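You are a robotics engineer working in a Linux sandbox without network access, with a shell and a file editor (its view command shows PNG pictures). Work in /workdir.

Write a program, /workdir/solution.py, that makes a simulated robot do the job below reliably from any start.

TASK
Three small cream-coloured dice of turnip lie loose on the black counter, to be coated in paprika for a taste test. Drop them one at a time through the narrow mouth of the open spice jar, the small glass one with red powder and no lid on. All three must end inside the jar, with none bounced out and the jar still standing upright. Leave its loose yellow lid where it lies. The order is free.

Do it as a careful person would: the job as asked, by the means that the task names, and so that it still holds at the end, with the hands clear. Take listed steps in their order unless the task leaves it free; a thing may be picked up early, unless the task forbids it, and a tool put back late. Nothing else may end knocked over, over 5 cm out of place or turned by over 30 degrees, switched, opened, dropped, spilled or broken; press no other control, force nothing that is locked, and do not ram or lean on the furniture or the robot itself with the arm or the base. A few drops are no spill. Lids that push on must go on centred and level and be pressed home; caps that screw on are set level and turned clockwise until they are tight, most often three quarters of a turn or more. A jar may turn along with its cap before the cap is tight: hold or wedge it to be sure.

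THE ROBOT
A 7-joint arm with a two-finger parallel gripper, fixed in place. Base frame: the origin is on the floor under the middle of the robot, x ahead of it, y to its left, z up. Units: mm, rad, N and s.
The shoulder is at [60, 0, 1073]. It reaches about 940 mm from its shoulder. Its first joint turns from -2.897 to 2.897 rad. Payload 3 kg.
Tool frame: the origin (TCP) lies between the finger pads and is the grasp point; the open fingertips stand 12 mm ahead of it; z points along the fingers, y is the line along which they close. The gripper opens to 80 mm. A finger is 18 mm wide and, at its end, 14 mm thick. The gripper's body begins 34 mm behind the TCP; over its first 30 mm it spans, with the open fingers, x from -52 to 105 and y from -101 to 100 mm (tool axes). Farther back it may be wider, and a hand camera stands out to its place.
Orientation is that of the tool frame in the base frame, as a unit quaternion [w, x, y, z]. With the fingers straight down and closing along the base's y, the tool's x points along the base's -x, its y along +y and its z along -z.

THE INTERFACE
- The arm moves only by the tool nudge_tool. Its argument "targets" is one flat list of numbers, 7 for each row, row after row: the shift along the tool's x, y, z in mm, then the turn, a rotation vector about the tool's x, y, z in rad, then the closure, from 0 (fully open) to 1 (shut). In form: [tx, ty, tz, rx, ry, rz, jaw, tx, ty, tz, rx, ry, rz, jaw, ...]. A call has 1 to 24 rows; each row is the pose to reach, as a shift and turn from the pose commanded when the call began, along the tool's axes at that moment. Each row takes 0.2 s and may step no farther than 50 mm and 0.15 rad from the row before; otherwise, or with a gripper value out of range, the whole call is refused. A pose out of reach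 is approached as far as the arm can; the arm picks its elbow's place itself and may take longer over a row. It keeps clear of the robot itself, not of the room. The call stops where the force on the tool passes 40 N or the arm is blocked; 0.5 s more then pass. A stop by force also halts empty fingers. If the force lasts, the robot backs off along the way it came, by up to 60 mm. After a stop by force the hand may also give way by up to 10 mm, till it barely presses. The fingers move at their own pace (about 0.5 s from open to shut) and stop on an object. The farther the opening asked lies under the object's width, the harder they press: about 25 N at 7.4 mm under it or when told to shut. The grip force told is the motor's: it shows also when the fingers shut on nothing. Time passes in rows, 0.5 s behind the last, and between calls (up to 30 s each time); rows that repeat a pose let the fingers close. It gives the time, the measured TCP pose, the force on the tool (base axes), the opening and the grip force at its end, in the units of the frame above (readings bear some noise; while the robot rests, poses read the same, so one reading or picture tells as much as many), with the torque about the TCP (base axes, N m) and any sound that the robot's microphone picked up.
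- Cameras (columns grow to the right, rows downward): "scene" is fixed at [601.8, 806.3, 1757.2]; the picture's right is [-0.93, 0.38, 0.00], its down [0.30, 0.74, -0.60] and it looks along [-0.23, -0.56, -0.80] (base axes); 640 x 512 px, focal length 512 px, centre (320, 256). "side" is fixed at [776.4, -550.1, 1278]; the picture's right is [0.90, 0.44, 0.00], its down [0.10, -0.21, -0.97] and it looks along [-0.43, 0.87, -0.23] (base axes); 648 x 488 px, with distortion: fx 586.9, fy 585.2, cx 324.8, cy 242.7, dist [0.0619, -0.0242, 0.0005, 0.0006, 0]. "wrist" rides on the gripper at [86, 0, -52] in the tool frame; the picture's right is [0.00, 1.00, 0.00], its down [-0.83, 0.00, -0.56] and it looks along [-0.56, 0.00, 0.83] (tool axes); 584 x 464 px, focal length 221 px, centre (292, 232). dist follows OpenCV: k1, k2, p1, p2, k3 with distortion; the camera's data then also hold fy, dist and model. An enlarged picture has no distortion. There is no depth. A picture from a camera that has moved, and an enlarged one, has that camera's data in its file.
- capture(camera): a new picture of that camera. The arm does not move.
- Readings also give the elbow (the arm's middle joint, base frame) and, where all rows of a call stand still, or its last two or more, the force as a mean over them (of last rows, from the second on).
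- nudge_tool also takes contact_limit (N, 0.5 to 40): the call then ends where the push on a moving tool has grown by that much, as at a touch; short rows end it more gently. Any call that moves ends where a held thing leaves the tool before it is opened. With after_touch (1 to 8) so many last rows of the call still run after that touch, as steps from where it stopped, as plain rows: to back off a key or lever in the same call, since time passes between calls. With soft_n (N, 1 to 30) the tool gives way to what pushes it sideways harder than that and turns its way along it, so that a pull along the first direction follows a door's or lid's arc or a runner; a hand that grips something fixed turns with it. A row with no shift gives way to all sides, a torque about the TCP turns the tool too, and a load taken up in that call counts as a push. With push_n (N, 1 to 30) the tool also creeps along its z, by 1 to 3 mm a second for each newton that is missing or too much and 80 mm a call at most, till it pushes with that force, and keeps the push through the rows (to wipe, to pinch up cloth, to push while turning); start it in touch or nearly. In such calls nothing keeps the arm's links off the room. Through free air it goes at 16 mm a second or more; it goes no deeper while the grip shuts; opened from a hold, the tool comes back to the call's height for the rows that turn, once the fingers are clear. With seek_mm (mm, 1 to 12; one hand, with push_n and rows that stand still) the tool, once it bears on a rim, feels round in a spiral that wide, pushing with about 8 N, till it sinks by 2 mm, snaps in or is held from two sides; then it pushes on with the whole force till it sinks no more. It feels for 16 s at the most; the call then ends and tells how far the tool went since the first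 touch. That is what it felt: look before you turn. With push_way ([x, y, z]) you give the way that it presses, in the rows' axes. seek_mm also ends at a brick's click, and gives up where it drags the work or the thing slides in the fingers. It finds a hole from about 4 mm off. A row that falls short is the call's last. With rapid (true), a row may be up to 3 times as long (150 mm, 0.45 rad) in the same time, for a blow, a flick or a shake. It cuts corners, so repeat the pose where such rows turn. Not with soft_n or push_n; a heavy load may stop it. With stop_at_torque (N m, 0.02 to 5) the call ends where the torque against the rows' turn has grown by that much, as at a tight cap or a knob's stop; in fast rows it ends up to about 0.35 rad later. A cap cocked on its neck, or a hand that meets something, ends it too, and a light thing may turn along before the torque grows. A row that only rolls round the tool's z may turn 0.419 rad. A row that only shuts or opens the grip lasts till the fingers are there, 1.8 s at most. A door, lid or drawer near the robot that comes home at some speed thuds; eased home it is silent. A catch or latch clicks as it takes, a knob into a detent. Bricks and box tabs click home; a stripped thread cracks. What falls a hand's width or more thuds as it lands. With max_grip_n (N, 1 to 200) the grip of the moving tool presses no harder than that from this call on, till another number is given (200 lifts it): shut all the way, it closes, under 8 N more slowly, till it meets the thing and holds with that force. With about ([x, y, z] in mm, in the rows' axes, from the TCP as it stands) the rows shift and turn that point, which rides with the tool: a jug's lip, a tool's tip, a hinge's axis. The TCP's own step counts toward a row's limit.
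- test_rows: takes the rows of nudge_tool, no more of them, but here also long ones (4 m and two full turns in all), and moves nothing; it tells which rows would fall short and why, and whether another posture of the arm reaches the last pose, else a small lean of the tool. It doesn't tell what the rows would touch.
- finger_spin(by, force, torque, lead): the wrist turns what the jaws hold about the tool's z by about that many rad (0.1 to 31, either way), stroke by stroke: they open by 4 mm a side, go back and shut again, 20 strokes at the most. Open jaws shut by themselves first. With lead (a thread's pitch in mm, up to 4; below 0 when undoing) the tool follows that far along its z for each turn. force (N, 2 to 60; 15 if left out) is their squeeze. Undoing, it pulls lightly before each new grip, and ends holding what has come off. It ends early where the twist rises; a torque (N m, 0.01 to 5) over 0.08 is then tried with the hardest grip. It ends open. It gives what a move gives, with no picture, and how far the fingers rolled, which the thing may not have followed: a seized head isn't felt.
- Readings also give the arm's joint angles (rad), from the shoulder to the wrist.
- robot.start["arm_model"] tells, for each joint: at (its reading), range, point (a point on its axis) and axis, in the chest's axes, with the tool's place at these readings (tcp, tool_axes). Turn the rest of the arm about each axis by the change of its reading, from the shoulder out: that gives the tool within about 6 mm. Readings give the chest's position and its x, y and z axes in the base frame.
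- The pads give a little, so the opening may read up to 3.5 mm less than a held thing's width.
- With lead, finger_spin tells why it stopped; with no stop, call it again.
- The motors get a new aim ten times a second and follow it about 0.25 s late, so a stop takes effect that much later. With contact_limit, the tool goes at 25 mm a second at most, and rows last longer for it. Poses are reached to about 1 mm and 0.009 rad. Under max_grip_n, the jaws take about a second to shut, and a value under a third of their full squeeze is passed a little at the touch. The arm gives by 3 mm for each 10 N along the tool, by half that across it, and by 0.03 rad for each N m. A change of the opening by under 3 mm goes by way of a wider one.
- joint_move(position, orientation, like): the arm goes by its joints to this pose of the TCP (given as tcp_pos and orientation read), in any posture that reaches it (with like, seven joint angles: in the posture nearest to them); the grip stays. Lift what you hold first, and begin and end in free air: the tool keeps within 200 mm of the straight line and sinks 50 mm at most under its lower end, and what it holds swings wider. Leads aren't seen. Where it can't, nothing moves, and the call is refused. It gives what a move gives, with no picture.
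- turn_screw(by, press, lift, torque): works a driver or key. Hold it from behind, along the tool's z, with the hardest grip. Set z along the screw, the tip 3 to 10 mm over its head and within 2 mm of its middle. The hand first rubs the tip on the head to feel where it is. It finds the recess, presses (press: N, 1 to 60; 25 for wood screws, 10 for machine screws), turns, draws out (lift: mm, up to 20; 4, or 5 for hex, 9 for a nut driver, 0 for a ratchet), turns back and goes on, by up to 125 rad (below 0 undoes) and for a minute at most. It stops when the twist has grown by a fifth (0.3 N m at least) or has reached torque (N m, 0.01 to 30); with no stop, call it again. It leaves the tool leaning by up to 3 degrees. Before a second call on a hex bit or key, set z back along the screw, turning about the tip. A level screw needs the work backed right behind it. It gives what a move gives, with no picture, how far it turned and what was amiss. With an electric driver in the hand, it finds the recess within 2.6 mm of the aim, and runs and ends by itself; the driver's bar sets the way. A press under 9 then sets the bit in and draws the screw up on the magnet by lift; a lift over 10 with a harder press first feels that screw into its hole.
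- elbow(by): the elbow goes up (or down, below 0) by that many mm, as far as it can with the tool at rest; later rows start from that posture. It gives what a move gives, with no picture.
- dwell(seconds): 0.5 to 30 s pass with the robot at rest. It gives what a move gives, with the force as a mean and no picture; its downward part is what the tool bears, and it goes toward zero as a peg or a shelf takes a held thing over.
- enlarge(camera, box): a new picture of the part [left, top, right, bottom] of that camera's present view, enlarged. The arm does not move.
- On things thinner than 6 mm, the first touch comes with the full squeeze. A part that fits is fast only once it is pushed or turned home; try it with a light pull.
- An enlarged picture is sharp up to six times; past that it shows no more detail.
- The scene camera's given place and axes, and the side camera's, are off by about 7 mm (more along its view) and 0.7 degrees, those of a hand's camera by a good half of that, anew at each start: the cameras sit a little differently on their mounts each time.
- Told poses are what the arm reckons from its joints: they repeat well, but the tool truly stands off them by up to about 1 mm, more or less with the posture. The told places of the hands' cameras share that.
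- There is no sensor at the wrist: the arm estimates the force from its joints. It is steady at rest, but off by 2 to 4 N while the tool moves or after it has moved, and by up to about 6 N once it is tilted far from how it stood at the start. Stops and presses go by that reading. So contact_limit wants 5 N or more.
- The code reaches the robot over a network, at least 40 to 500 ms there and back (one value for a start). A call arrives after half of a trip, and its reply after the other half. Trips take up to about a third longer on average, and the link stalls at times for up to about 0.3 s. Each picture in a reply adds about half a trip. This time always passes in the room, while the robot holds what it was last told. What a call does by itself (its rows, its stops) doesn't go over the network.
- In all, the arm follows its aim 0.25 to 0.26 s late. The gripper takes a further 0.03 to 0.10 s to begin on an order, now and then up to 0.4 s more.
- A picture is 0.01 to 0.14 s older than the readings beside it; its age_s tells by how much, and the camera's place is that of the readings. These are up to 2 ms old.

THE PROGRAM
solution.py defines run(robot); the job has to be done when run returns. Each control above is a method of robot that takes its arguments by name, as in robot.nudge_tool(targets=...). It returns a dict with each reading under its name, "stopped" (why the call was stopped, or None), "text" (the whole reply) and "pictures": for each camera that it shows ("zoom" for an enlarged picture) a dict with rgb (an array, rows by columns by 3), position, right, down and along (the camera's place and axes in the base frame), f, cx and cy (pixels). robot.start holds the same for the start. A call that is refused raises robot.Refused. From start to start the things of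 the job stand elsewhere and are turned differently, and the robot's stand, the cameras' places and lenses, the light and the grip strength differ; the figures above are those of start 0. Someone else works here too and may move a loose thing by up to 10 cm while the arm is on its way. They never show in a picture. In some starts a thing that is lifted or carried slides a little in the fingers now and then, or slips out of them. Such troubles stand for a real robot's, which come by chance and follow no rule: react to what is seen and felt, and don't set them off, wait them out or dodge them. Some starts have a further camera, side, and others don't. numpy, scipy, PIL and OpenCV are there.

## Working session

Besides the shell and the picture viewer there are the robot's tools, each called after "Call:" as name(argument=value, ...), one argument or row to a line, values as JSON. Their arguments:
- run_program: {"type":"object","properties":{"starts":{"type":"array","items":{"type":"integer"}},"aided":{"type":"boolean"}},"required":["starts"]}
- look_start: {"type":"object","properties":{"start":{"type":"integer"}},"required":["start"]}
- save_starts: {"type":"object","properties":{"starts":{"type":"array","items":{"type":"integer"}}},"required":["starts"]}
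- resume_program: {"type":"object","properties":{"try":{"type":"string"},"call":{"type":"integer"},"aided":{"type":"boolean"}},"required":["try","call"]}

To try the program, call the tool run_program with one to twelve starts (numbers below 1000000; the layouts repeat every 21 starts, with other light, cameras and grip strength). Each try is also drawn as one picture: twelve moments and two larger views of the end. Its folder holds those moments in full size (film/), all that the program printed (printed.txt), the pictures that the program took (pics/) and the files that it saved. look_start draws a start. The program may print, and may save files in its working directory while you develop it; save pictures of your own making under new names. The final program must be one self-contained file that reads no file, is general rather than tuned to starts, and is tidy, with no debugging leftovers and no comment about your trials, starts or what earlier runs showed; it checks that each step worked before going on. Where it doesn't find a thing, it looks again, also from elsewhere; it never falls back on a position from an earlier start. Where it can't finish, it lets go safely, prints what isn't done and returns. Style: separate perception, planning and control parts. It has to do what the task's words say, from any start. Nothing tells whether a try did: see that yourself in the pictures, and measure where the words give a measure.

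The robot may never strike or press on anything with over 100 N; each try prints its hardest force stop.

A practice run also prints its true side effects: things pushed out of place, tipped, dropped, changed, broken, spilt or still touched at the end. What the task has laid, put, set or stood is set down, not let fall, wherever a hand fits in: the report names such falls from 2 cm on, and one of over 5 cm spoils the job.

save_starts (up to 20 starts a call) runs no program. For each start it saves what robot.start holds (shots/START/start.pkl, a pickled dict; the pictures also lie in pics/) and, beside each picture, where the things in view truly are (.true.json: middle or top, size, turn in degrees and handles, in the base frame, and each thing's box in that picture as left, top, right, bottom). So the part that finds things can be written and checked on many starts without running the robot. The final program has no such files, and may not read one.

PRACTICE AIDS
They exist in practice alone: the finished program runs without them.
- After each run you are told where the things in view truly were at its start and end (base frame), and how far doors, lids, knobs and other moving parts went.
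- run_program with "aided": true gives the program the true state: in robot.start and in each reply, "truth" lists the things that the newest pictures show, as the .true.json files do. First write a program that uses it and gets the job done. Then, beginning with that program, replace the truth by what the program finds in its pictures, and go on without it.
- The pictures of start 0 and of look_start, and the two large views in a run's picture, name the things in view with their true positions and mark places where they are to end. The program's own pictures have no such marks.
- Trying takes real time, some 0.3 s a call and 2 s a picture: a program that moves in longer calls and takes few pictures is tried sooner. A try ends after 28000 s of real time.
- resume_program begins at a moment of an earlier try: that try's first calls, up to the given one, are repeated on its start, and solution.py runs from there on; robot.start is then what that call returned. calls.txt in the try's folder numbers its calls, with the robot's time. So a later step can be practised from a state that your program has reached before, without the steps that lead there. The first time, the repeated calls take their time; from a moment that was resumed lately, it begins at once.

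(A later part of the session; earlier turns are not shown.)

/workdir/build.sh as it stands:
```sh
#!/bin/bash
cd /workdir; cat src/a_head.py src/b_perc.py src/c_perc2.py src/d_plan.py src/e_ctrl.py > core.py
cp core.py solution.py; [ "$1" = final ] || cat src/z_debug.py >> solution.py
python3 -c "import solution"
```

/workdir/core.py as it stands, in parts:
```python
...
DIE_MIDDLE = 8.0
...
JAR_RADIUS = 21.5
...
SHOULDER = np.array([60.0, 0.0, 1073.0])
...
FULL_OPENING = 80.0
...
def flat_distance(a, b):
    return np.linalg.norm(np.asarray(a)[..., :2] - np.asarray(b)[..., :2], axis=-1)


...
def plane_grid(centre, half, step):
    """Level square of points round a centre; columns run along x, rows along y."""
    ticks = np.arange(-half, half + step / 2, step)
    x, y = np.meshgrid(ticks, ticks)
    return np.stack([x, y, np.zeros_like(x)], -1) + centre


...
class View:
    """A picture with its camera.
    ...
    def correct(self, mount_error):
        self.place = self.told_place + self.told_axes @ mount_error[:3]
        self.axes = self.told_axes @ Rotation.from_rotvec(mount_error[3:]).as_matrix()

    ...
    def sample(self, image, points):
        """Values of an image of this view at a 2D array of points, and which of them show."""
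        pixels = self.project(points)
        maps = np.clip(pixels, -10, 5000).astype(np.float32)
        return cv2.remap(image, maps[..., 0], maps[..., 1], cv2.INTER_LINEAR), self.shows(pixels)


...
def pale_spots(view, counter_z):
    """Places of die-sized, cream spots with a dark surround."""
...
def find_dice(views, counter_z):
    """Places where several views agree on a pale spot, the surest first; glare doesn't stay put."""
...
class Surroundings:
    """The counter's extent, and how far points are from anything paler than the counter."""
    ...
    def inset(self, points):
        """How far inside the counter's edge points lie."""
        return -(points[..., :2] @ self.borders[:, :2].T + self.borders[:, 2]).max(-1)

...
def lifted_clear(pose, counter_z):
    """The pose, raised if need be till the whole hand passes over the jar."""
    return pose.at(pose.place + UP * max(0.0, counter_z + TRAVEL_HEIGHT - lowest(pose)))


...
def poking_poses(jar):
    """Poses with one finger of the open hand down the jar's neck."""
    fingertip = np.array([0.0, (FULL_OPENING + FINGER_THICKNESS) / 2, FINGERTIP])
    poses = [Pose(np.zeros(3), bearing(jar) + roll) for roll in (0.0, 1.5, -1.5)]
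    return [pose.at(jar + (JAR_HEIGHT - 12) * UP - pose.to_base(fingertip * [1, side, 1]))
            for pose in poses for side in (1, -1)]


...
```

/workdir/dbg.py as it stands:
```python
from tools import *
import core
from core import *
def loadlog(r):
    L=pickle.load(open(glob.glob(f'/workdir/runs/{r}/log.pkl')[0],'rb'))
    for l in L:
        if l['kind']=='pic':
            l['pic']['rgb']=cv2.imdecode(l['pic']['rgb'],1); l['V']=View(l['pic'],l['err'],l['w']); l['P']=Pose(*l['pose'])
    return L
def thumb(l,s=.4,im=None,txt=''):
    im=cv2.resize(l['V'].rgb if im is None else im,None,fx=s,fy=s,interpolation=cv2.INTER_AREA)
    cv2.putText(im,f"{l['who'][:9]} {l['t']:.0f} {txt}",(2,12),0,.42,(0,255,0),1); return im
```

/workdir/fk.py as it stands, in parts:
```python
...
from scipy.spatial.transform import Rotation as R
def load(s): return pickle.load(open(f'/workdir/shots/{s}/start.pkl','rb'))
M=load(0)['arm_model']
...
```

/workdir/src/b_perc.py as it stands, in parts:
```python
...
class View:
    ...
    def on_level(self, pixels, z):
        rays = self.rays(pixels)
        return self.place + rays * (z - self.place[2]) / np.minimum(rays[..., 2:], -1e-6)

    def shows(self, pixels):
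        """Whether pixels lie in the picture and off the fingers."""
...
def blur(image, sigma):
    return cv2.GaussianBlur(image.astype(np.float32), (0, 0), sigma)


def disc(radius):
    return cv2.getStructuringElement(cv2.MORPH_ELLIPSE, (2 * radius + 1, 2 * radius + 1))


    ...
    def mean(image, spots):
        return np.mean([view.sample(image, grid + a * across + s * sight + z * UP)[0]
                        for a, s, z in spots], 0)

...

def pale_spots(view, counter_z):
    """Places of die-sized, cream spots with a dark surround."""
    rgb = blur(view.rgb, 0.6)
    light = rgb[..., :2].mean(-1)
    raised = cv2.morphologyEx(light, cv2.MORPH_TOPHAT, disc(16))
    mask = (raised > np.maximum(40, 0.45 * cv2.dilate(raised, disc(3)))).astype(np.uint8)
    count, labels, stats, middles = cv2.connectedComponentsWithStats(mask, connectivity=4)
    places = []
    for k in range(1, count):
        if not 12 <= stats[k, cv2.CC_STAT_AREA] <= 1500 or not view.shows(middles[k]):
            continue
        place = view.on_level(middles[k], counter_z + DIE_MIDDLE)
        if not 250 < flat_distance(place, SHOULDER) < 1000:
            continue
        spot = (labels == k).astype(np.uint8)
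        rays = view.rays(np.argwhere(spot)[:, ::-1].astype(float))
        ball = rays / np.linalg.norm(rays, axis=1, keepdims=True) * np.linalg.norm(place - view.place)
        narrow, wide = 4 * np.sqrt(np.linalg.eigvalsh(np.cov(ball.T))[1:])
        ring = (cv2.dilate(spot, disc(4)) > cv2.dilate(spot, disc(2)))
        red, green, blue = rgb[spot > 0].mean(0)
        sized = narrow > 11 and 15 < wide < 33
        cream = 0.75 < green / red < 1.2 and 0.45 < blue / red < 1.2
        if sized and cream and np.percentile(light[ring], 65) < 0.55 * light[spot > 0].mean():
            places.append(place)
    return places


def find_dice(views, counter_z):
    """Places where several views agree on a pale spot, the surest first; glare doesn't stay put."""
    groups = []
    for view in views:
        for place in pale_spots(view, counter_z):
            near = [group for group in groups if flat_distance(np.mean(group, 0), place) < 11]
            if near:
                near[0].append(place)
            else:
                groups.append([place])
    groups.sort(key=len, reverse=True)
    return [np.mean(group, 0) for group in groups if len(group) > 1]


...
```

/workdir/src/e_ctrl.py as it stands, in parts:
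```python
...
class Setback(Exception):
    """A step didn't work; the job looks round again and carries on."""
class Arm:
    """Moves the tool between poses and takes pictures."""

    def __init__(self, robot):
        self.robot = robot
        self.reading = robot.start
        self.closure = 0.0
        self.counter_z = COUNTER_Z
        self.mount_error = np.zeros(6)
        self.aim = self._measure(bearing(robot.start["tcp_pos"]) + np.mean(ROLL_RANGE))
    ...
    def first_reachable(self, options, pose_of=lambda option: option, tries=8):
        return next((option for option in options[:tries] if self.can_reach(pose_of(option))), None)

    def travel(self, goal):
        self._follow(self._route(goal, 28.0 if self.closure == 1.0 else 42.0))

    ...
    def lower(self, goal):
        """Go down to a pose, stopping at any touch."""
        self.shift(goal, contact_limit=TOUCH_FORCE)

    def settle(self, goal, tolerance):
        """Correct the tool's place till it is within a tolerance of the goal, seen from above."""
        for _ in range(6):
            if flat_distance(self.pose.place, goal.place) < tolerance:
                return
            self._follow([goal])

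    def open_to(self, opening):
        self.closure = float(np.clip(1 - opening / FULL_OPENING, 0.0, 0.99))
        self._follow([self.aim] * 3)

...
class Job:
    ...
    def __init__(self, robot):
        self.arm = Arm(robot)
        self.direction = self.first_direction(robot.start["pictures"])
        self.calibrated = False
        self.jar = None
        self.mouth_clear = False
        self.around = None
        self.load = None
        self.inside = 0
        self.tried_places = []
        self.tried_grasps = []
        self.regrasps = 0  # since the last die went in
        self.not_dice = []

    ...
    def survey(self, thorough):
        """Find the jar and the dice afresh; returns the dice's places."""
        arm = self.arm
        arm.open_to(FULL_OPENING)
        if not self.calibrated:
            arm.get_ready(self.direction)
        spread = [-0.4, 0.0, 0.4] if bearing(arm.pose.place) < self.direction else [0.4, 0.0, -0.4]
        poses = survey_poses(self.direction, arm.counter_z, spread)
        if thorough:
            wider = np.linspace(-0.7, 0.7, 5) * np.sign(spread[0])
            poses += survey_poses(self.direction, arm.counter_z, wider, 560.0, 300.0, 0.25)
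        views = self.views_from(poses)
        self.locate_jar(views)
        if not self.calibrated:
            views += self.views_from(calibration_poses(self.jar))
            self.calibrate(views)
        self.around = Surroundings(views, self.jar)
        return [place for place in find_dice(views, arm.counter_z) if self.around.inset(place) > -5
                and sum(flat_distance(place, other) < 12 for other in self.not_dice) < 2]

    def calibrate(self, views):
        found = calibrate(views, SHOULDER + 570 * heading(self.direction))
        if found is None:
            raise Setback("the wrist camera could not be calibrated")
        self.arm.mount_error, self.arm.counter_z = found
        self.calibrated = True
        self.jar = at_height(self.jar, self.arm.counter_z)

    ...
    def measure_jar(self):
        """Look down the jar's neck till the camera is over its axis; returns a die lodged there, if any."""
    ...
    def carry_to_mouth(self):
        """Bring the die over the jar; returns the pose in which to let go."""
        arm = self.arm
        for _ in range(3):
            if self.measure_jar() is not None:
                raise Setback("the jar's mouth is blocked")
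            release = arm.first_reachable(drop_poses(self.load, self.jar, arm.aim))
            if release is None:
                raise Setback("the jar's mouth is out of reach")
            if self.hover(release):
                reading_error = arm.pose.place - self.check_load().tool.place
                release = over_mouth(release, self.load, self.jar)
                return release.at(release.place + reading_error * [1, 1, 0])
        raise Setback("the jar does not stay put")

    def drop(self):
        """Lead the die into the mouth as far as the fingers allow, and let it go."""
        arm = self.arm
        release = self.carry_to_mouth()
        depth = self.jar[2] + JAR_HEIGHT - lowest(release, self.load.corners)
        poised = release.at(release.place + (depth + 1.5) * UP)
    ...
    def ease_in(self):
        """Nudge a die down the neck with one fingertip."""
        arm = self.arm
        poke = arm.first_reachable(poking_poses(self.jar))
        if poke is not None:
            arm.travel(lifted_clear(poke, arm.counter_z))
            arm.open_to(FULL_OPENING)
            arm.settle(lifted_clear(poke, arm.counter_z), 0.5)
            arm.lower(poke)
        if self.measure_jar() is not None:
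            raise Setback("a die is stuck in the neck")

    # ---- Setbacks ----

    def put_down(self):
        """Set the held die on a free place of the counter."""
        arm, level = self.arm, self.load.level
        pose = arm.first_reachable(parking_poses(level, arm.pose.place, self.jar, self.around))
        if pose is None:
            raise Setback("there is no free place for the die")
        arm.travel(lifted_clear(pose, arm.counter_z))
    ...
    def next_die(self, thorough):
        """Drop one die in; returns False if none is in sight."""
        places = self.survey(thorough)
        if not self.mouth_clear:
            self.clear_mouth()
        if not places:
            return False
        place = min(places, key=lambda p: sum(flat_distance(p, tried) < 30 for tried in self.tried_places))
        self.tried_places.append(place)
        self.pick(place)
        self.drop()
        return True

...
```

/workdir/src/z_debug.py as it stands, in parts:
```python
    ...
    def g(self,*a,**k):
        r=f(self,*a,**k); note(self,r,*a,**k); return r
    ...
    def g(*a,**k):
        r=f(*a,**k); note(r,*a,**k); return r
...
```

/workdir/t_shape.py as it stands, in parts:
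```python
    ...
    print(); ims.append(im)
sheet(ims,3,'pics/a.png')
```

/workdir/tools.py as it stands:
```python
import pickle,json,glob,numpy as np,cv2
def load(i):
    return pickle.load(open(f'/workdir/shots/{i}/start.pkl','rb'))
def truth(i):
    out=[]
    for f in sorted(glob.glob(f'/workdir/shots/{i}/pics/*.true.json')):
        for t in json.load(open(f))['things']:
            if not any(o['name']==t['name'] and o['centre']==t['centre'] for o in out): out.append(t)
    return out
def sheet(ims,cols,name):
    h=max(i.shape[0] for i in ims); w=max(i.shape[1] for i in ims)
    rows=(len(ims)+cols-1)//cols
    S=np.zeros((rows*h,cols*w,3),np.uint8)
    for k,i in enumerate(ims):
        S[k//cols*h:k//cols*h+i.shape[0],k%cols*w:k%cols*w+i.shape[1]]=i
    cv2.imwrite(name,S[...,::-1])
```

Call:
resume_program(
  try="012_start42",
  call=65,
  aided=true,
)

```text
start 42: the program crashed; ended at 81 s after 11 calls; force stops 0; side effects: none; picture: runs/025_start42/film.png
truly, at the start (base frame, mm): turnip chunk middle [643.0, 538.0, 918.0], turned -46.0 degrees; paprika jar middle [555.0, 206.0, 960.0], turned 19.0 degrees; turnip chunk middle [434.0, 578.0, 917.0], turned -77.0 degrees; turnip chunk middle [554.0, 6.0, 918.0], turned -170.0 degrees; lid middle [580.0, 100.0, 919.0], turned -90.0 degrees; lamb piece middle [776.0, -74.0, 952.0], turned -88.0 degrees; lamb piece middle [755.0, -49.0, 932.0], turned -120.0 degrees; lamb piece middle [754.0, -101.0, 933.0], turned -60.0 degrees
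truly, at the end (base frame, mm): turnip chunk middle [643.0, 538.0, 918.0], turned -46.0 degrees; paprika jar middle [555.0, 206.0, 960.0], turned 19.0 degrees; turnip chunk middle [434.0, 578.0, 917.0], turned -77.0 degrees; turnip chunk middle [555.0, 205.0, 1014.0], turned -143.0 degrees; lid middle [580.0, 100.0, 919.0], turned -90.0 degrees; spoon rest middle [815.0, 85.0, 924.0], turned 3.0 degrees; lamb piece middle [755.0, -49.0, 932.0], turned -120.0 degrees; lamb piece middle [798.0, -21.0, 930.0], turned 180.0 degrees; lamb piece middle [776.0, -74.0, 952.0], turned -88.0 degrees; lamb piece middle [819.0, -48.0, 958.0], turned 151.0 degrees; lamb piece middle [754.0, -101.0, 933.0], turned -60.0 degrees; lamb piece middle [799.0, -76.0, 932.0], turned 28.0 degrees; side plate middle [800.0, -75.0, 920.0], turned -90.0 degrees; lamb piece middle [846.0, -48.0, 932.0], turned 119.0 degrees; onion slice middle [872.0, 356.0, 937.0], turned -158.0 degrees; onion slice middle [883.0, 342.0, 937.0], turned -148.0 degrees
truly, parts that move: top utensil unit drawer slides from 0 (shut) to 475 (open) mm: 0 at the start, 0 to 0 on the way, 0 at the end
start [ 0.4  1.8 -0.2] [('pap', [555, 206, 960], 19, 0, 1010.0), ('tur', [554, 206, 1015], -145, 14, 1027.0)]
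depth -11 [ 1.1 -0.6  3.6] [('pap', [555, 206, 960], 19, 0, 1010.0), ('tur', [554, 206, 1015], -145, 14, 1026.0)]
depth -8 [1.7 0.4 6.3] [('pap', [554, 206, 960], 18, 1, 1011.0), ('tur', [554, 205, 1014], -143, 21, 1027.0)]
the arm fell short of a pose
stop [ 1.3 -0.2 13. ] [('pap', [554, 206, 960], 18, 1, 1011.0), ('tur', [554, 206, 1014], -143, 22, 1027.0)]
Traceback (most recent call last):
  File "solution.py", line 1413, in run
    try: arm.lower(poke.at(poke.place+(12-d)*UP))
         ~~~~~~~~~^^^^^^^^^^^^^^^^^^^^^^^^^^^^^^^
  File "solution.py", line 1035, in lower
    self.shift(goal, contact_limit=TOUCH_FORCE)
    ~~~~~~~~~~^^^^^^^^^^^^^^^^^^^^^^^^^^^^^^^^^
  File "solution.py", line 1031, in shift
    self._follow(self._line(self.aim, goal, 25.0), **options)
    ~~~~~~~~~~~~^^^^^^^^^^^^^^^^^^^^^^^^^^^^^^^^^^^^^^^^^^^^^
  File "solution.py", line 990, in _follow
    raise Setback(self.reading["stopped"] or "the arm fell short of a pose")
<run_path>.Setback: the arm fell short of a pose

During handling of the above exception, another exception occurred:

Traceback (most recent call last):
  File "solution.py", line 1414, in run
    except Setback as e: print(e); tell('stop'); arm.shift(lifted_clear(poke,910)); tell('up'); break
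                                                 ~~~~~~~~~^^^^^^^^^^^^^^^^^^^^^^^^
  File "solution.py", line 1031, in shift
    self._follow(self._line(self.aim, goal, 25.0), **options)
    ~~~~~~~~~~~~^^^^^^^^^^^^^^^^^^^^^^^^^^^^^^^^^^^^^^^^^^^^^
  File "solution.py", line 990, in _follow
    raise Setback(self.reading["stopped"] or "the arm fell short of a pose")
<run_path>.Setback: the arm fell short of a pose
```

Call:
resume_program(
  try="012_start50",
  call=119,
  aided=true,
)

```text
start 50: the program crashed; ended at 164 s after 13 calls; force stops 0; side effects: none; picture: runs/026_start50/film.png
truly, at the start (base frame, mm): turnip chunk middle [142.0, 656.0, 918.0], turned -162.0 degrees; paprika jar middle [191.0, 603.0, 960.0], turned -49.0 degrees; turnip chunk middle [90.0, 589.0, 917.0], turned -122.0 degrees; turnip chunk middle [308.0, 397.0, 918.0], turned -55.0 degrees
truly, at the end (base frame, mm): turnip chunk middle [142.0, 656.0, 918.0], turned -162.0 degrees; paprika jar middle [191.0, 602.0, 960.0], turned -49.0 degrees; turnip chunk middle [189.0, 595.0, 921.0], turned -120.0 degrees; turnip chunk middle [191.0, 601.0, 1014.0], turned -57.0 degrees; lid middle [375.0, 516.0, 919.0], turned -45.0 degrees; top utensil unit drawer middle [213.0, 783.0, 789.0], slid to 0.0 (shut 0.0, open 475.0); spoon rest middle [551.0, 672.0, 924.0], turned 48.0 degrees; onion slice middle [398.0, 927.0, 933.0], turned -123.0 degrees; lamb piece middle [604.0, 534.0, 932.0], turned -75.0 degrees; onion slice middle [381.0, 943.0, 943.0], turned -174.0 degrees; lamb piece middle [615.0, 585.0, 930.0], turned -135.0 degrees; onion slice middle [379.0, 947.0, 933.0], turned -153.0 degrees; front right knob middle [113.0, 962.0, 930.0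], turned to 0.0 degrees (shut 0.0, open 240.0); lamb piece middle [636.0, 532.0, 952.0], turned -43.0 degrees; onion slice middle [377.0, 969.0, 945.0], turned 156.0 degrees; lamb piece middle [648.0, 581.0, 958.0], turned -164.0 degrees
truly, parts that move: top utensil unit drawer slides from 0 (shut) to 475 (open) mm: 0 at the start, 0 to 0 on the way, 0 at the end; front right knob turns from 0 (shut) to 240 (open) degrees: 0 at the start, 0 to 0 on the way, 0 at the end; oven temperature dial turns from 0 (shut) to 260 (open) degrees: 0 at the start, 0 to 0 on the way, 0 at the end; back right knob turns from 0 (shut) to 240 (open) degrees: 0 at the start, 0 to 0 on the way, 0 at the end; second utensil unit drawer slides from 0 (shut) to 475 (open) mm: 0 at the start, 0 to 0 on the way, 0 at the end
start [ 0.   1.2 -1.5] [('pap', [191, 603, 960], -49, 0, 1010.0), ('tur', [191, 601, 1014], -57, 20, 1027.0)]
depth -11 [ 1.2 -0.8  1. ] [('pap', [191, 602, 960], -49, 0, 1010.0), ('tur', [191, 601, 1014], -57, 20, 1027.0)]
depth -8 [0.7 0.8 5.6] [('pap', [191, 602, 960], -49, 0, 1010.0), ('tur', [191, 601, 1014], -57, 20, 1027.0)]
the arm fell short of a pose
stop [ 1.4  0.  11.5] [('pap', [191, 602, 960], -49, 0, 1010.0), ('tur', [191, 601, 1014], -57, 21, 1027.0)]
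Traceback (most recent call last):
  File "solution.py", line 1413, in run
    try: arm.lower(poke.at(poke.place+(12-d)*UP))
         ~~~~~~~~~^^^^^^^^^^^^^^^^^^^^^^^^^^^^^^^
  File "solution.py", line 1035, in lower
    self.shift(goal, contact_limit=TOUCH_FORCE)
    ~~~~~~~~~~^^^^^^^^^^^^^^^^^^^^^^^^^^^^^^^^^
  File "solution.py", line 1031, in shift
    self._follow(self._line(self.aim, goal, 25.0), **options)
    ~~~~~~~~~~~~^^^^^^^^^^^^^^^^^^^^^^^^^^^^^^^^^^^^^^^^^^^^^
  File "solution.py", line 990, in _follow
    raise Setback(self.reading["stopped"] or "the arm fell short of a pose")
<run_path>.Setback: the arm fell short of a pose

During handling of the above exception, another exception occurred:

Traceback (most recent call last):
  File "solution.py", line 1414, in run
    except Setback as e: print(e); tell('stop'); arm.shift(lifted_clear(poke,910)); tell('up'); break
                                                 ~~~~~~~~~^^^^^^^^^^^^^^^^^^^^^^^^
  File "solution.py", line 1031, in shift
    self._follow(self._line(self.aim, goal, 25.0), **options)
    ~~~~~~~~~~~~^^^^^^^^^^^^^^^^^^^^^^^^^^^^^^^^^^^^^^^^^^^^^
  File "solution.py", line 990, in _follow
    raise Setback(self.reading["stopped"] or "the arm fell short of a pose")
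<run_path>.Setback: the arm fell short of a pose
```

Call:
resume_program(
  try="012_start53",
  call=174,
  aided=true,
)

```text
start 53: the program ran to its end; ended at 287 s after 18 calls; force stops 0; side effects: none; picture: runs/027_start53/film.png
truly, at the start (base frame, mm): turnip chunk middle [15.0, 619.0, 918.0], turned 161.0 degrees; paprika jar middle [132.0, 511.0, 960.0], turned 138.0 degrees; turnip chunk middle [145.0, 709.0, 917.0], turned -120.0 degrees; turnip chunk middle [104.0, 563.0, 918.0], turned -123.0 degrees; lid middle [339.0, 481.0, 919.0], turned -45.0 degrees
truly, at the end (base frame, mm): turnip chunk middle [136.0, 509.0, 922.0], turned 109.0 degrees; paprika jar middle [131.0, 510.0, 960.0], turned 139.0 degrees; turnip chunk middle [123.0, 508.0, 929.0], turned -91.0 degrees; turnip chunk middle [132.0, 513.0, 943.0], turned -121.0 degrees; lid middle [339.0, 481.0, 919.0], turned -45.0 degrees; top utensil unit drawer middle [178.0, 748.0, 789.0], slid to 0.0 (shut 0.0, open 475.0); spoon rest middle [516.0, 636.0, 924.0], turned 48.0 degrees; lamb piece middle [569.0, 499.0, 932.0], turned -75.0 degrees; lamb piece middle [579.0, 550.0, 930.0], turned -135.0 degrees; onion slice middle [365.0, 869.0, 937.0], turned -113.0 degrees; onion slice middle [383.0, 866.0, 937.0], turned -103.0 degrees; lamb piece middle [601.0, 496.0, 952.0], turned -43.0 degrees; onion slice middle [405.0, 859.0, 938.0], turned -83.0 degrees; onion slice middle [410.0, 860.0, 931.0], turned -86.0 degrees; lamb piece middle [605.0, 462.0, 933.0], turned -15.0 degrees; lamb piece middle [613.0, 545.0, 958.0], turned -164.0 degrees
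truly, parts that move: top utensil unit drawer slides from 0 (shut) to 475 (open) mm: 0 at the start, 0 to 0 on the way, 0 at the end; second utensil unit drawer slides from 0 (shut) to 475 (open) mm: 0 at the start, 0 to 0 on the way, 0 at the end
start [0.4 1.2 1.4] [('pap', [131, 510, 960], 139, 0, 1010.0), ('tur', [131, 510, 1014], -124, 12, 1025.0)]
depth -11 [-0.1  0.7  1.2] [('pap', [131, 510, 960], 139, 0, 1010.0), ('tur', [131, 510, 1014], -124, 11, 1025.0)]
depth -8 [1.  0.9 0. ] [('pap', [131, 510, 960], 139, 0, 1010.0)]
depth -5 [0.4 2.  0.2] [('pap', [131, 510, 960], 139, 0, 1010.0)]
depth -2 [-1.6  1.8 -0.9] [('pap', [131, 510, 960], 139, 0, 1010.0)]
depth 2 [-1.7  0.8 -0.9] [('pap', [131, 510, 960], 139, 0, 1010.0)]
depth 8 [-1.9  1.1 -0.6] [('pap', [131, 510, 960], 139, 0, 1010.0)]
depth -20 [-0.7  0.  -0.9] [('pap', [131, 510, 960], 139, 0, 1010.0)]
```

```bash
cd /workdir; python3 - <<'E'
p='src/e_ctrl.py'; s=open(p).read()
a=s.index('        poke = arm.first_reachable(poking_poses(self.jar))'); b=s.index('    # ---- Setbacks')
s=s[:a]+'''        if self.measure_jar() is not None:
            self.ease_in()

    def ease_in(self):
        """Nudge a die down the neck with one fingertip."""
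        arm = self.arm
        poke = arm.first_reachable(poking_poses(self.jar))
        if poke is not None:
            arm.travel(lifted_clear(poke, arm.counter_z))
            arm.open_to(FULL_OPENING)
            arm.settle(lifted_clear(poke, arm.counter_z), 0.5)
            arm.lower(poke)
        if self.measure_jar() is not None:
            raise Setback("a die is stuck in the neck")

'''+s[b:]
open(p,'w').write(s)
E
./build.sh; cat > /tmp/near.py <<'E'
import sys; sys.path.insert(0,'/workdir')
from dbg import *
import json
from PIL import Image
ims=[]
for lay in range(21):
    best={}
    for s in [x for x in list(range(40))+list(range(100,160)) if x%21==lay]:
        d=pickle.load(open(f'shots/{s}/start.pkl','rb')); V=View(d['pictures']['scene'])
        T=json.load(open(f'shots/{s}/pics/000_scene.true.json')); T=T if isinstance(T,list) else T['things']
        for t in T:
            if 'turnip' in t['name']:
                c=np.array(t['centre']); key=(round(c[0]/20),round(c[1]/20)); key=min(best,key=lambda k:np.hypot(k[0]-key[0],k[1]-key[1])) if best and min(np.hypot(k[0]-key[0],k[1]-key[1]) for k in best)<1.5 else key
                steep=(V.place[2]-910)/np.linalg.norm(V.place-c)*V.focal/np.linalg.norm(V.place-c)
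                if key not in best or steep>best[key][0]: best[key]=(steep,V,c)
    for _,V,c in best.values():
        f,_=V.sample(V.rgb,plane_grid(c,64,1.0)[:128,:128]); f=f[::-1].copy(); cv2.putText(f,f'{lay} {c[0]:.0f},{c[1]:.0f}',(2,12),0,.4,(0,255,0),1); ims.append(f)
print(len(ims))
while len(ims)%12: ims.append(ims[0]*0)
Image.fromarray(np.vstack([np.hstack(ims[i:i+12]) for i in range(0,len(ims),12)])).save('pics/a.png')
E
python3 /tmp/near.py
```

```text
63
```

View /workdir/pics/a.png

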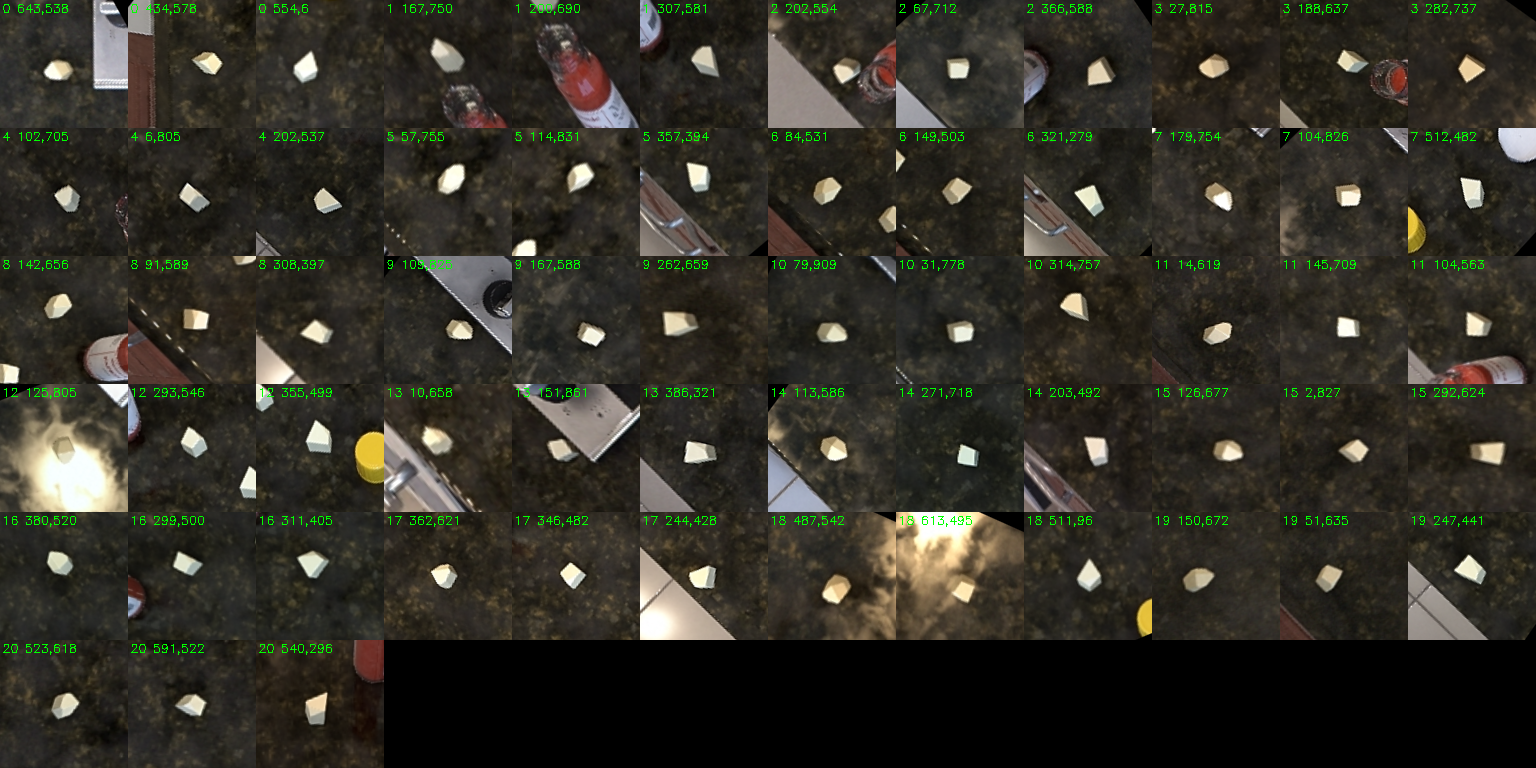

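```bash
cd /workdir; cat > t_spots.py <<'E'
from dbg import *
import os,json,sys
def truth(s):
    lay=s%21; out=[]
    for k in [x for x in list(range(40))+list(range(100,160)) if x%21==lay]:
        for c in ('scene','wrist'):
            T=json.load(open(f'shots/{k}/pics/000_{c}.true.json')); T=T if isinstance(T,list) else T['things']
            for t in T:
                if 'turnip' in t['name'] and not any(flat_distance(t['centre'],o)<10 for o in out): out.append(np.array(t['centre']))
    return out
def data():
    D=[]
    for d in sorted(glob.glob('runs/0[0-9][0-9]_start*/log.pkl')):
        r=d.split('/')[1]
        if int(r[:3]) not in (12,13,22) and int(r[:3])<28: continue
        try: L=loadlog(r)
        except Exception: continue
        P=[l for l in L if l['kind']=='pic']; first=[]
        for l in P:
            if l['who']!='views_from': break
            first.append(l)
        if len(first)<5 or len(P)<=len(first): continue
        nx=P[len(first)]
        for l in first: l['V'].correct(nx['err'])
        jar=[l['jar'] for l in L if l['kind']=='moved']
        if jar: D.append((r,[l['V'] for l in first],nx['z'],truth(int(r.split('start')[1])),jar[0]))
    return D
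if __name__=='__main__':
    if os.path.exists('/tmp/spots.pkl') and len(sys.argv)<2: D=pickle.load(open('/tmp/spots.pkl','rb'))
    else: D=data(); pickle.dump(D,open('/tmp/spots.pkl','wb'))
    tot=0;f3=0;fa=0
    for r,V,z,T,jar in D:
        ar=Surroundings(V,jar)
        S=[pale_spots(v,z) for v in V]
        hits=[(sum(any(flat_distance(p,t)<11 for p in s) for s in S[:3]),sum(any(flat_distance(p,t)<11 for p in s) for s in S)) for t in T]
        F=[p for p in find_dice(V,z) if ar.inset(p)>-5]; F3=[p for p in find_dice(V[:3],z) if ar.inset(p)>-5]
        fl=[p[:2].round().tolist() for p in F if min(flat_distance(p,t) for t in T)>11]; fl3=[p for p in F3 if min(flat_distance(p,t) for t in T)>11]
        tot+=sum(h[1] for h in hits); f3+=len(fl3); fa+=len(fl)
        print(r,hits,len(F)-len(fl),'false',fl,len(fl3))
    print(tot,fa,f3)
E
python3 t_spots.py x
```

```text
012_start42 [(3, 5), (2, 3), (3, 6)] 3 false [] 0
012_start43 [(3, 6), (2, 5), (3, 7)] 3 false [] 0
012_start44 [(3, 7), (3, 4), (3, 6)] 3 false [] 0
012_start50 [(3, 6), (3, 7), (3, 6)] 3 false [] 0
012_start52 [(3, 4), (3, 5), (3, 7)] 3 false [] 0
012_start53 [(3, 7), (3, 7), (2, 6)] 3 false [] 0
013_start45 [(2, 4), (3, 7), (2, 6)] 3 false [] 0
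013_start47 [(3, 5), (3, 4), (3, 6)] 3 false [] 0
013_start48 [(3, 7), (3, 7), (1, 3)] 3 false [] 0
013_start49 [(3, 5), (3, 4), (3, 6)] 3 false [] 0
013_start73 [(3, 3), (3, 5), (3, 7)] 3 false [] 0
022_start141 [(3, 6), (3, 4), (3, 5)] 3 false [] 0
022_start46 [(3, 6), (3, 4), (3, 7)] 3 false [] 0
022_start51 [(3, 4), (3, 7), (3, 7)] 3 false [] 0
022_start54 [(3, 5), (3, 7), (3, 7)] 3 false [] 0
022_start55 [(3, 6), (0, 0), (2, 4)] 2 false [] 0
022_start56 [(3, 6), (3, 6), (3, 7)] 3 false [] 0
281 0 0
```

```bash
cd /workdir; python3 - <<'E'
p='src/b_perc.py'; s=open(p).read()
a=s.index('def pale_spots'); b=s.index('def find_dice')
s=s[:a]+'''def pale_patches(light):
    """Masks of small pale patches; the later ones are cut apart from pale neighbours."""
    raised = cv2.morphologyEx(light, cv2.MORPH_TOPHAT, disc(16))
    peak = cv2.dilate(raised, disc(3))
    for share, neck in CUTS:
        mask = (raised > np.maximum(40, share * peak)).astype(np.uint8)
        mask = cv2.morphologyEx(mask, cv2.MORPH_OPEN, disc(neck))
        count, labels, stats, middles = cv2.connectedComponentsWithStats(mask, connectivity=4)
        for k in range(1, count):
            if 12 <= stats[k, cv2.CC_STAT_AREA] <= 1500:
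                yield middles[k], (labels == k).astype(np.uint8)


CUTS = ((0.45, 0), (0.55, 2), (0.7, 1))


def pale_spots(view, counter_z):
    """Places of die-sized, cream spots with a mostly dark surround."""
    rgb = blur(view.rgb, 0.6)
    light = rgb[..., :2].mean(-1)
    places = []
    for middle, spot in pale_patches(light):
        place = view.on_level(middle, counter_z + DIE_MIDDLE)
        known = any(flat_distance(place, other) < 12 for other in places)
        if known or not view.shows(middle) or not 250 < flat_distance(place, SHOULDER) < 1000:
            continue
        rays = view.rays(np.argwhere(spot)[:, ::-1].astype(float))
        ball = rays / np.linalg.norm(rays, axis=1, keepdims=True) * np.linalg.norm(place - view.place)
        narrow, wide = 4 * np.sqrt(np.linalg.eigvalsh(np.cov(ball.T))[1:])
        ring = (cv2.dilate(spot, disc(4)) > cv2.dilate(spot, disc(2)))
        red, green, blue = rgb[spot > 0].mean(0)
        sized = narrow > 11 and 15 < wide < 33
        cream = 0.75 < green / red < 1.2 and 0.45 < blue / red < 1.2
        if sized and cream and np.percentile(light[ring], RING) < 0.55 * light[spot > 0].mean():
            places.append(place)
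    return places


RING = 65

'''+s[b:]
open(p,'w').write(s)
E
./build.sh; cat > /tmp/ts.py <<'E'
import sys; sys.path.insert(0,'/workdir')
from t_spots import *
D=pickle.load(open('/tmp/spots.pkl','rb'))
L=loadlog('022_start55'); V55=[l['V'] for l in L if l['kind']=='pic' and l['who']=='views_from' and l['t']>40]
AR=[Surroundings(V,jar) for r,V,z,T,jar in D]
for cuts,ring in ((((0.45,0),(0.55,2),(0.7,1)),65),(((0.45,0),(0.55,2),(0.7,1)),50),(((0.45,0),(0.6,1),(0.6,3),(0.8,1)),55)):
    core.CUTS=cuts; core.RING=ring
    tot=0;fl=[];fl3=0;h55=None
    for (r,V,z,T,jar),ar in zip(D,AR):
        S=[pale_spots(v,z) for v in V]
        hits=[sum(any(flat_distance(p,t)<11 for p in s) for s in S) for t in T]; tot+=sum(hits)
        if r.endswith('t55'): h55=hits
        G=[]
        for s in S:
            for p in s:
                n=[g for g in G if flat_distance(np.mean(g,0),p)<11]
                n[0].append(p) if n else G.append([p])
        fl+=[(r[-2:],np.mean(g,0)[:2].round().tolist(),len(g)) for g in G if len(g)>1 and ar.inset(g[0])>-5 and min(flat_distance(np.mean(g,0),t) for t in T)>11]
    print(cuts,ring,tot,h55,[int(any(flat_distance(p,[151,860])<11 for p in pale_spots(v,911.3))) for v in V55]); print('  ',len(fl),fl[:12])
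E
python3 /tmp/ts.py
```

```text
((0.45, 0), (0.55, 2), (0.7, 1)) 65 287 [6, 3, 4] [0, 0, 1, 0, 0, 1, 1, 0, 0, 1, 0, 0, 0, 0, 1, 0, 0, 0, 0, 0]
   1 [('41', [238.0, 434.0], 2)]
((0.45, 0), (0.55, 2), (0.7, 1)) 50 288 [6, 3, 4] [0, 0, 1, 0, 0, 1, 1, 0, 0, 1, 0, 0, 0, 0, 1, 0, 0, 1, 0, 0]
   3 [('43', [308.0, 433.0], 2), ('49', [287.0, 511.0], 2), ('41', [238.0, 434.0], 2)]
((0.45, 0), (0.6, 1), (0.6, 3), (0.8, 1)) 55 288 [6, 3, 4] [0, 1, 1, 0, 1, 1, 1, 1, 0, 1, 1, 0, 0, 1, 1, 0, 0, 1, 0, 0]
   5 [('45', [301.0, 600.0], 2), ('49', [287.0, 511.0], 2), ('41', [239.0, 433.0], 2), ('54', [220.0, 556.0], 2), ('56', [303.0, 538.0], 2)]
```

```bash
cd /workdir; python3 - <<'E'
p='src/b_perc.py'; s=open(p).read()
s=s.replace("for share, neck in CUTS:","for share, neck in ((0.45, 0), (0.6, 1), (0.6, 3), (0.8, 1)):")
s=s.replace("CUTS = ((0.45, 0), (0.55, 2), (0.7, 1))\n\n\n","").replace("RING = 65\n\n","").replace("light[ring], RING)","light[ring], 58)")
s=s.replace("    return places\n\n\ndef find_dice","    return places\n\n\ndef find_dice")
open(p,'w').write(s)
p='src/e_ctrl.py'; s=open(p).read()
a=s.index("        return [place for place in find_dice"); b=s.index("    def calibrate(self, views)")
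s=s[:a]+'''        places = [place for place in find_dice(views, arm.counter_z) if self.could_be_die(place)]
        return places + [old for old in self.waiting if all(flat_distance(old, new) > 20 for new in places)]

    def could_be_die(self, place):
        refuted = sum(flat_distance(place, other) < 12 for other in self.not_dice)
        return self.around.inset(place) > -5 and flat_distance(place, self.jar) > JAR_RADIUS + 6 and refuted < 2

'''+s[b:]
s=s.replace('''        self.tried_places = []
''','''        self.waiting = []  # places where dice were seen that the hand has not been to yet
        self.tried_places = []
''')
s=s.replace('''        self.tried_places.append(place)
''','''        self.waiting = [other for other in places if other is not place]
        self.tried_places.append(place)
''')
s=s.replace('''"""Find the jar and the dice afresh; returns the dice's places."""''','''"""Find the jar and the dice afresh; returns the dice's places, those seen just now first."""''')
open(p,'w').write(s)
E
./build.sh; sed -n '/^def pale_spots/,/^def find_dice/p' src/b_perc.py | tail -8; python3 t_spots.py | tail -18 | cut -c1-90
```

```text
        sized = narrow > 11 and 15 < wide < 33
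        cream = 0.75 < green / red < 1.2 and 0.45 < blue / red < 1.2
        if sized and cream and np.percentile(light[ring], 58) < 0.55 * light[spot > 0].mean():
            places.append(place)
    return places


def find_dice(views, counter_z):
012_start42 [(3, 5), (2, 3), (3, 6)] 3 false [] 0
012_start43 [(3, 6), (2, 5), (3, 7)] 3 false [] 0
012_start44 [(3, 7), (3, 5), (3, 7)] 3 false [] 0
012_start50 [(3, 6), (3, 7), (3, 6)] 3 false [] 0
012_start52 [(3, 4), (3, 5), (3, 7)] 3 false [] 0
012_start53 [(3, 7), (3, 7), (2, 6)] 3 false [] 0
013_start45 [(2, 4), (3, 7), (3, 7)] 3 false [[301.0, 600.0]] 0
013_start47 [(3, 5), (3, 4), (3, 6)] 3 false [] 0
013_start48 [(3, 7), (3, 7), (1, 3)] 3 false [] 0
013_start49 [(3, 5), (3, 4), (3, 6)] 3 false [] 0
013_start73 [(3, 3), (3, 5), (3, 7)] 3 false [] 0
022_start141 [(3, 6), (3, 4), (3, 5)] 3 false [[239.0, 433.0]] 0
022_start46 [(3, 6), (3, 4), (3, 7)] 3 false [] 0
022_start51 [(3, 4), (3, 7), (3, 7)] 3 false [] 0
022_start54 [(3, 5), (3, 7), (3, 7)] 3 false [[220.0, 556.0]] 0
022_start55 [(3, 6), (2, 3), (2, 4)] 3 false [] 0
022_start56 [(3, 7), (3, 6), (3, 7)] 3 false [] 0
288 3 0
```

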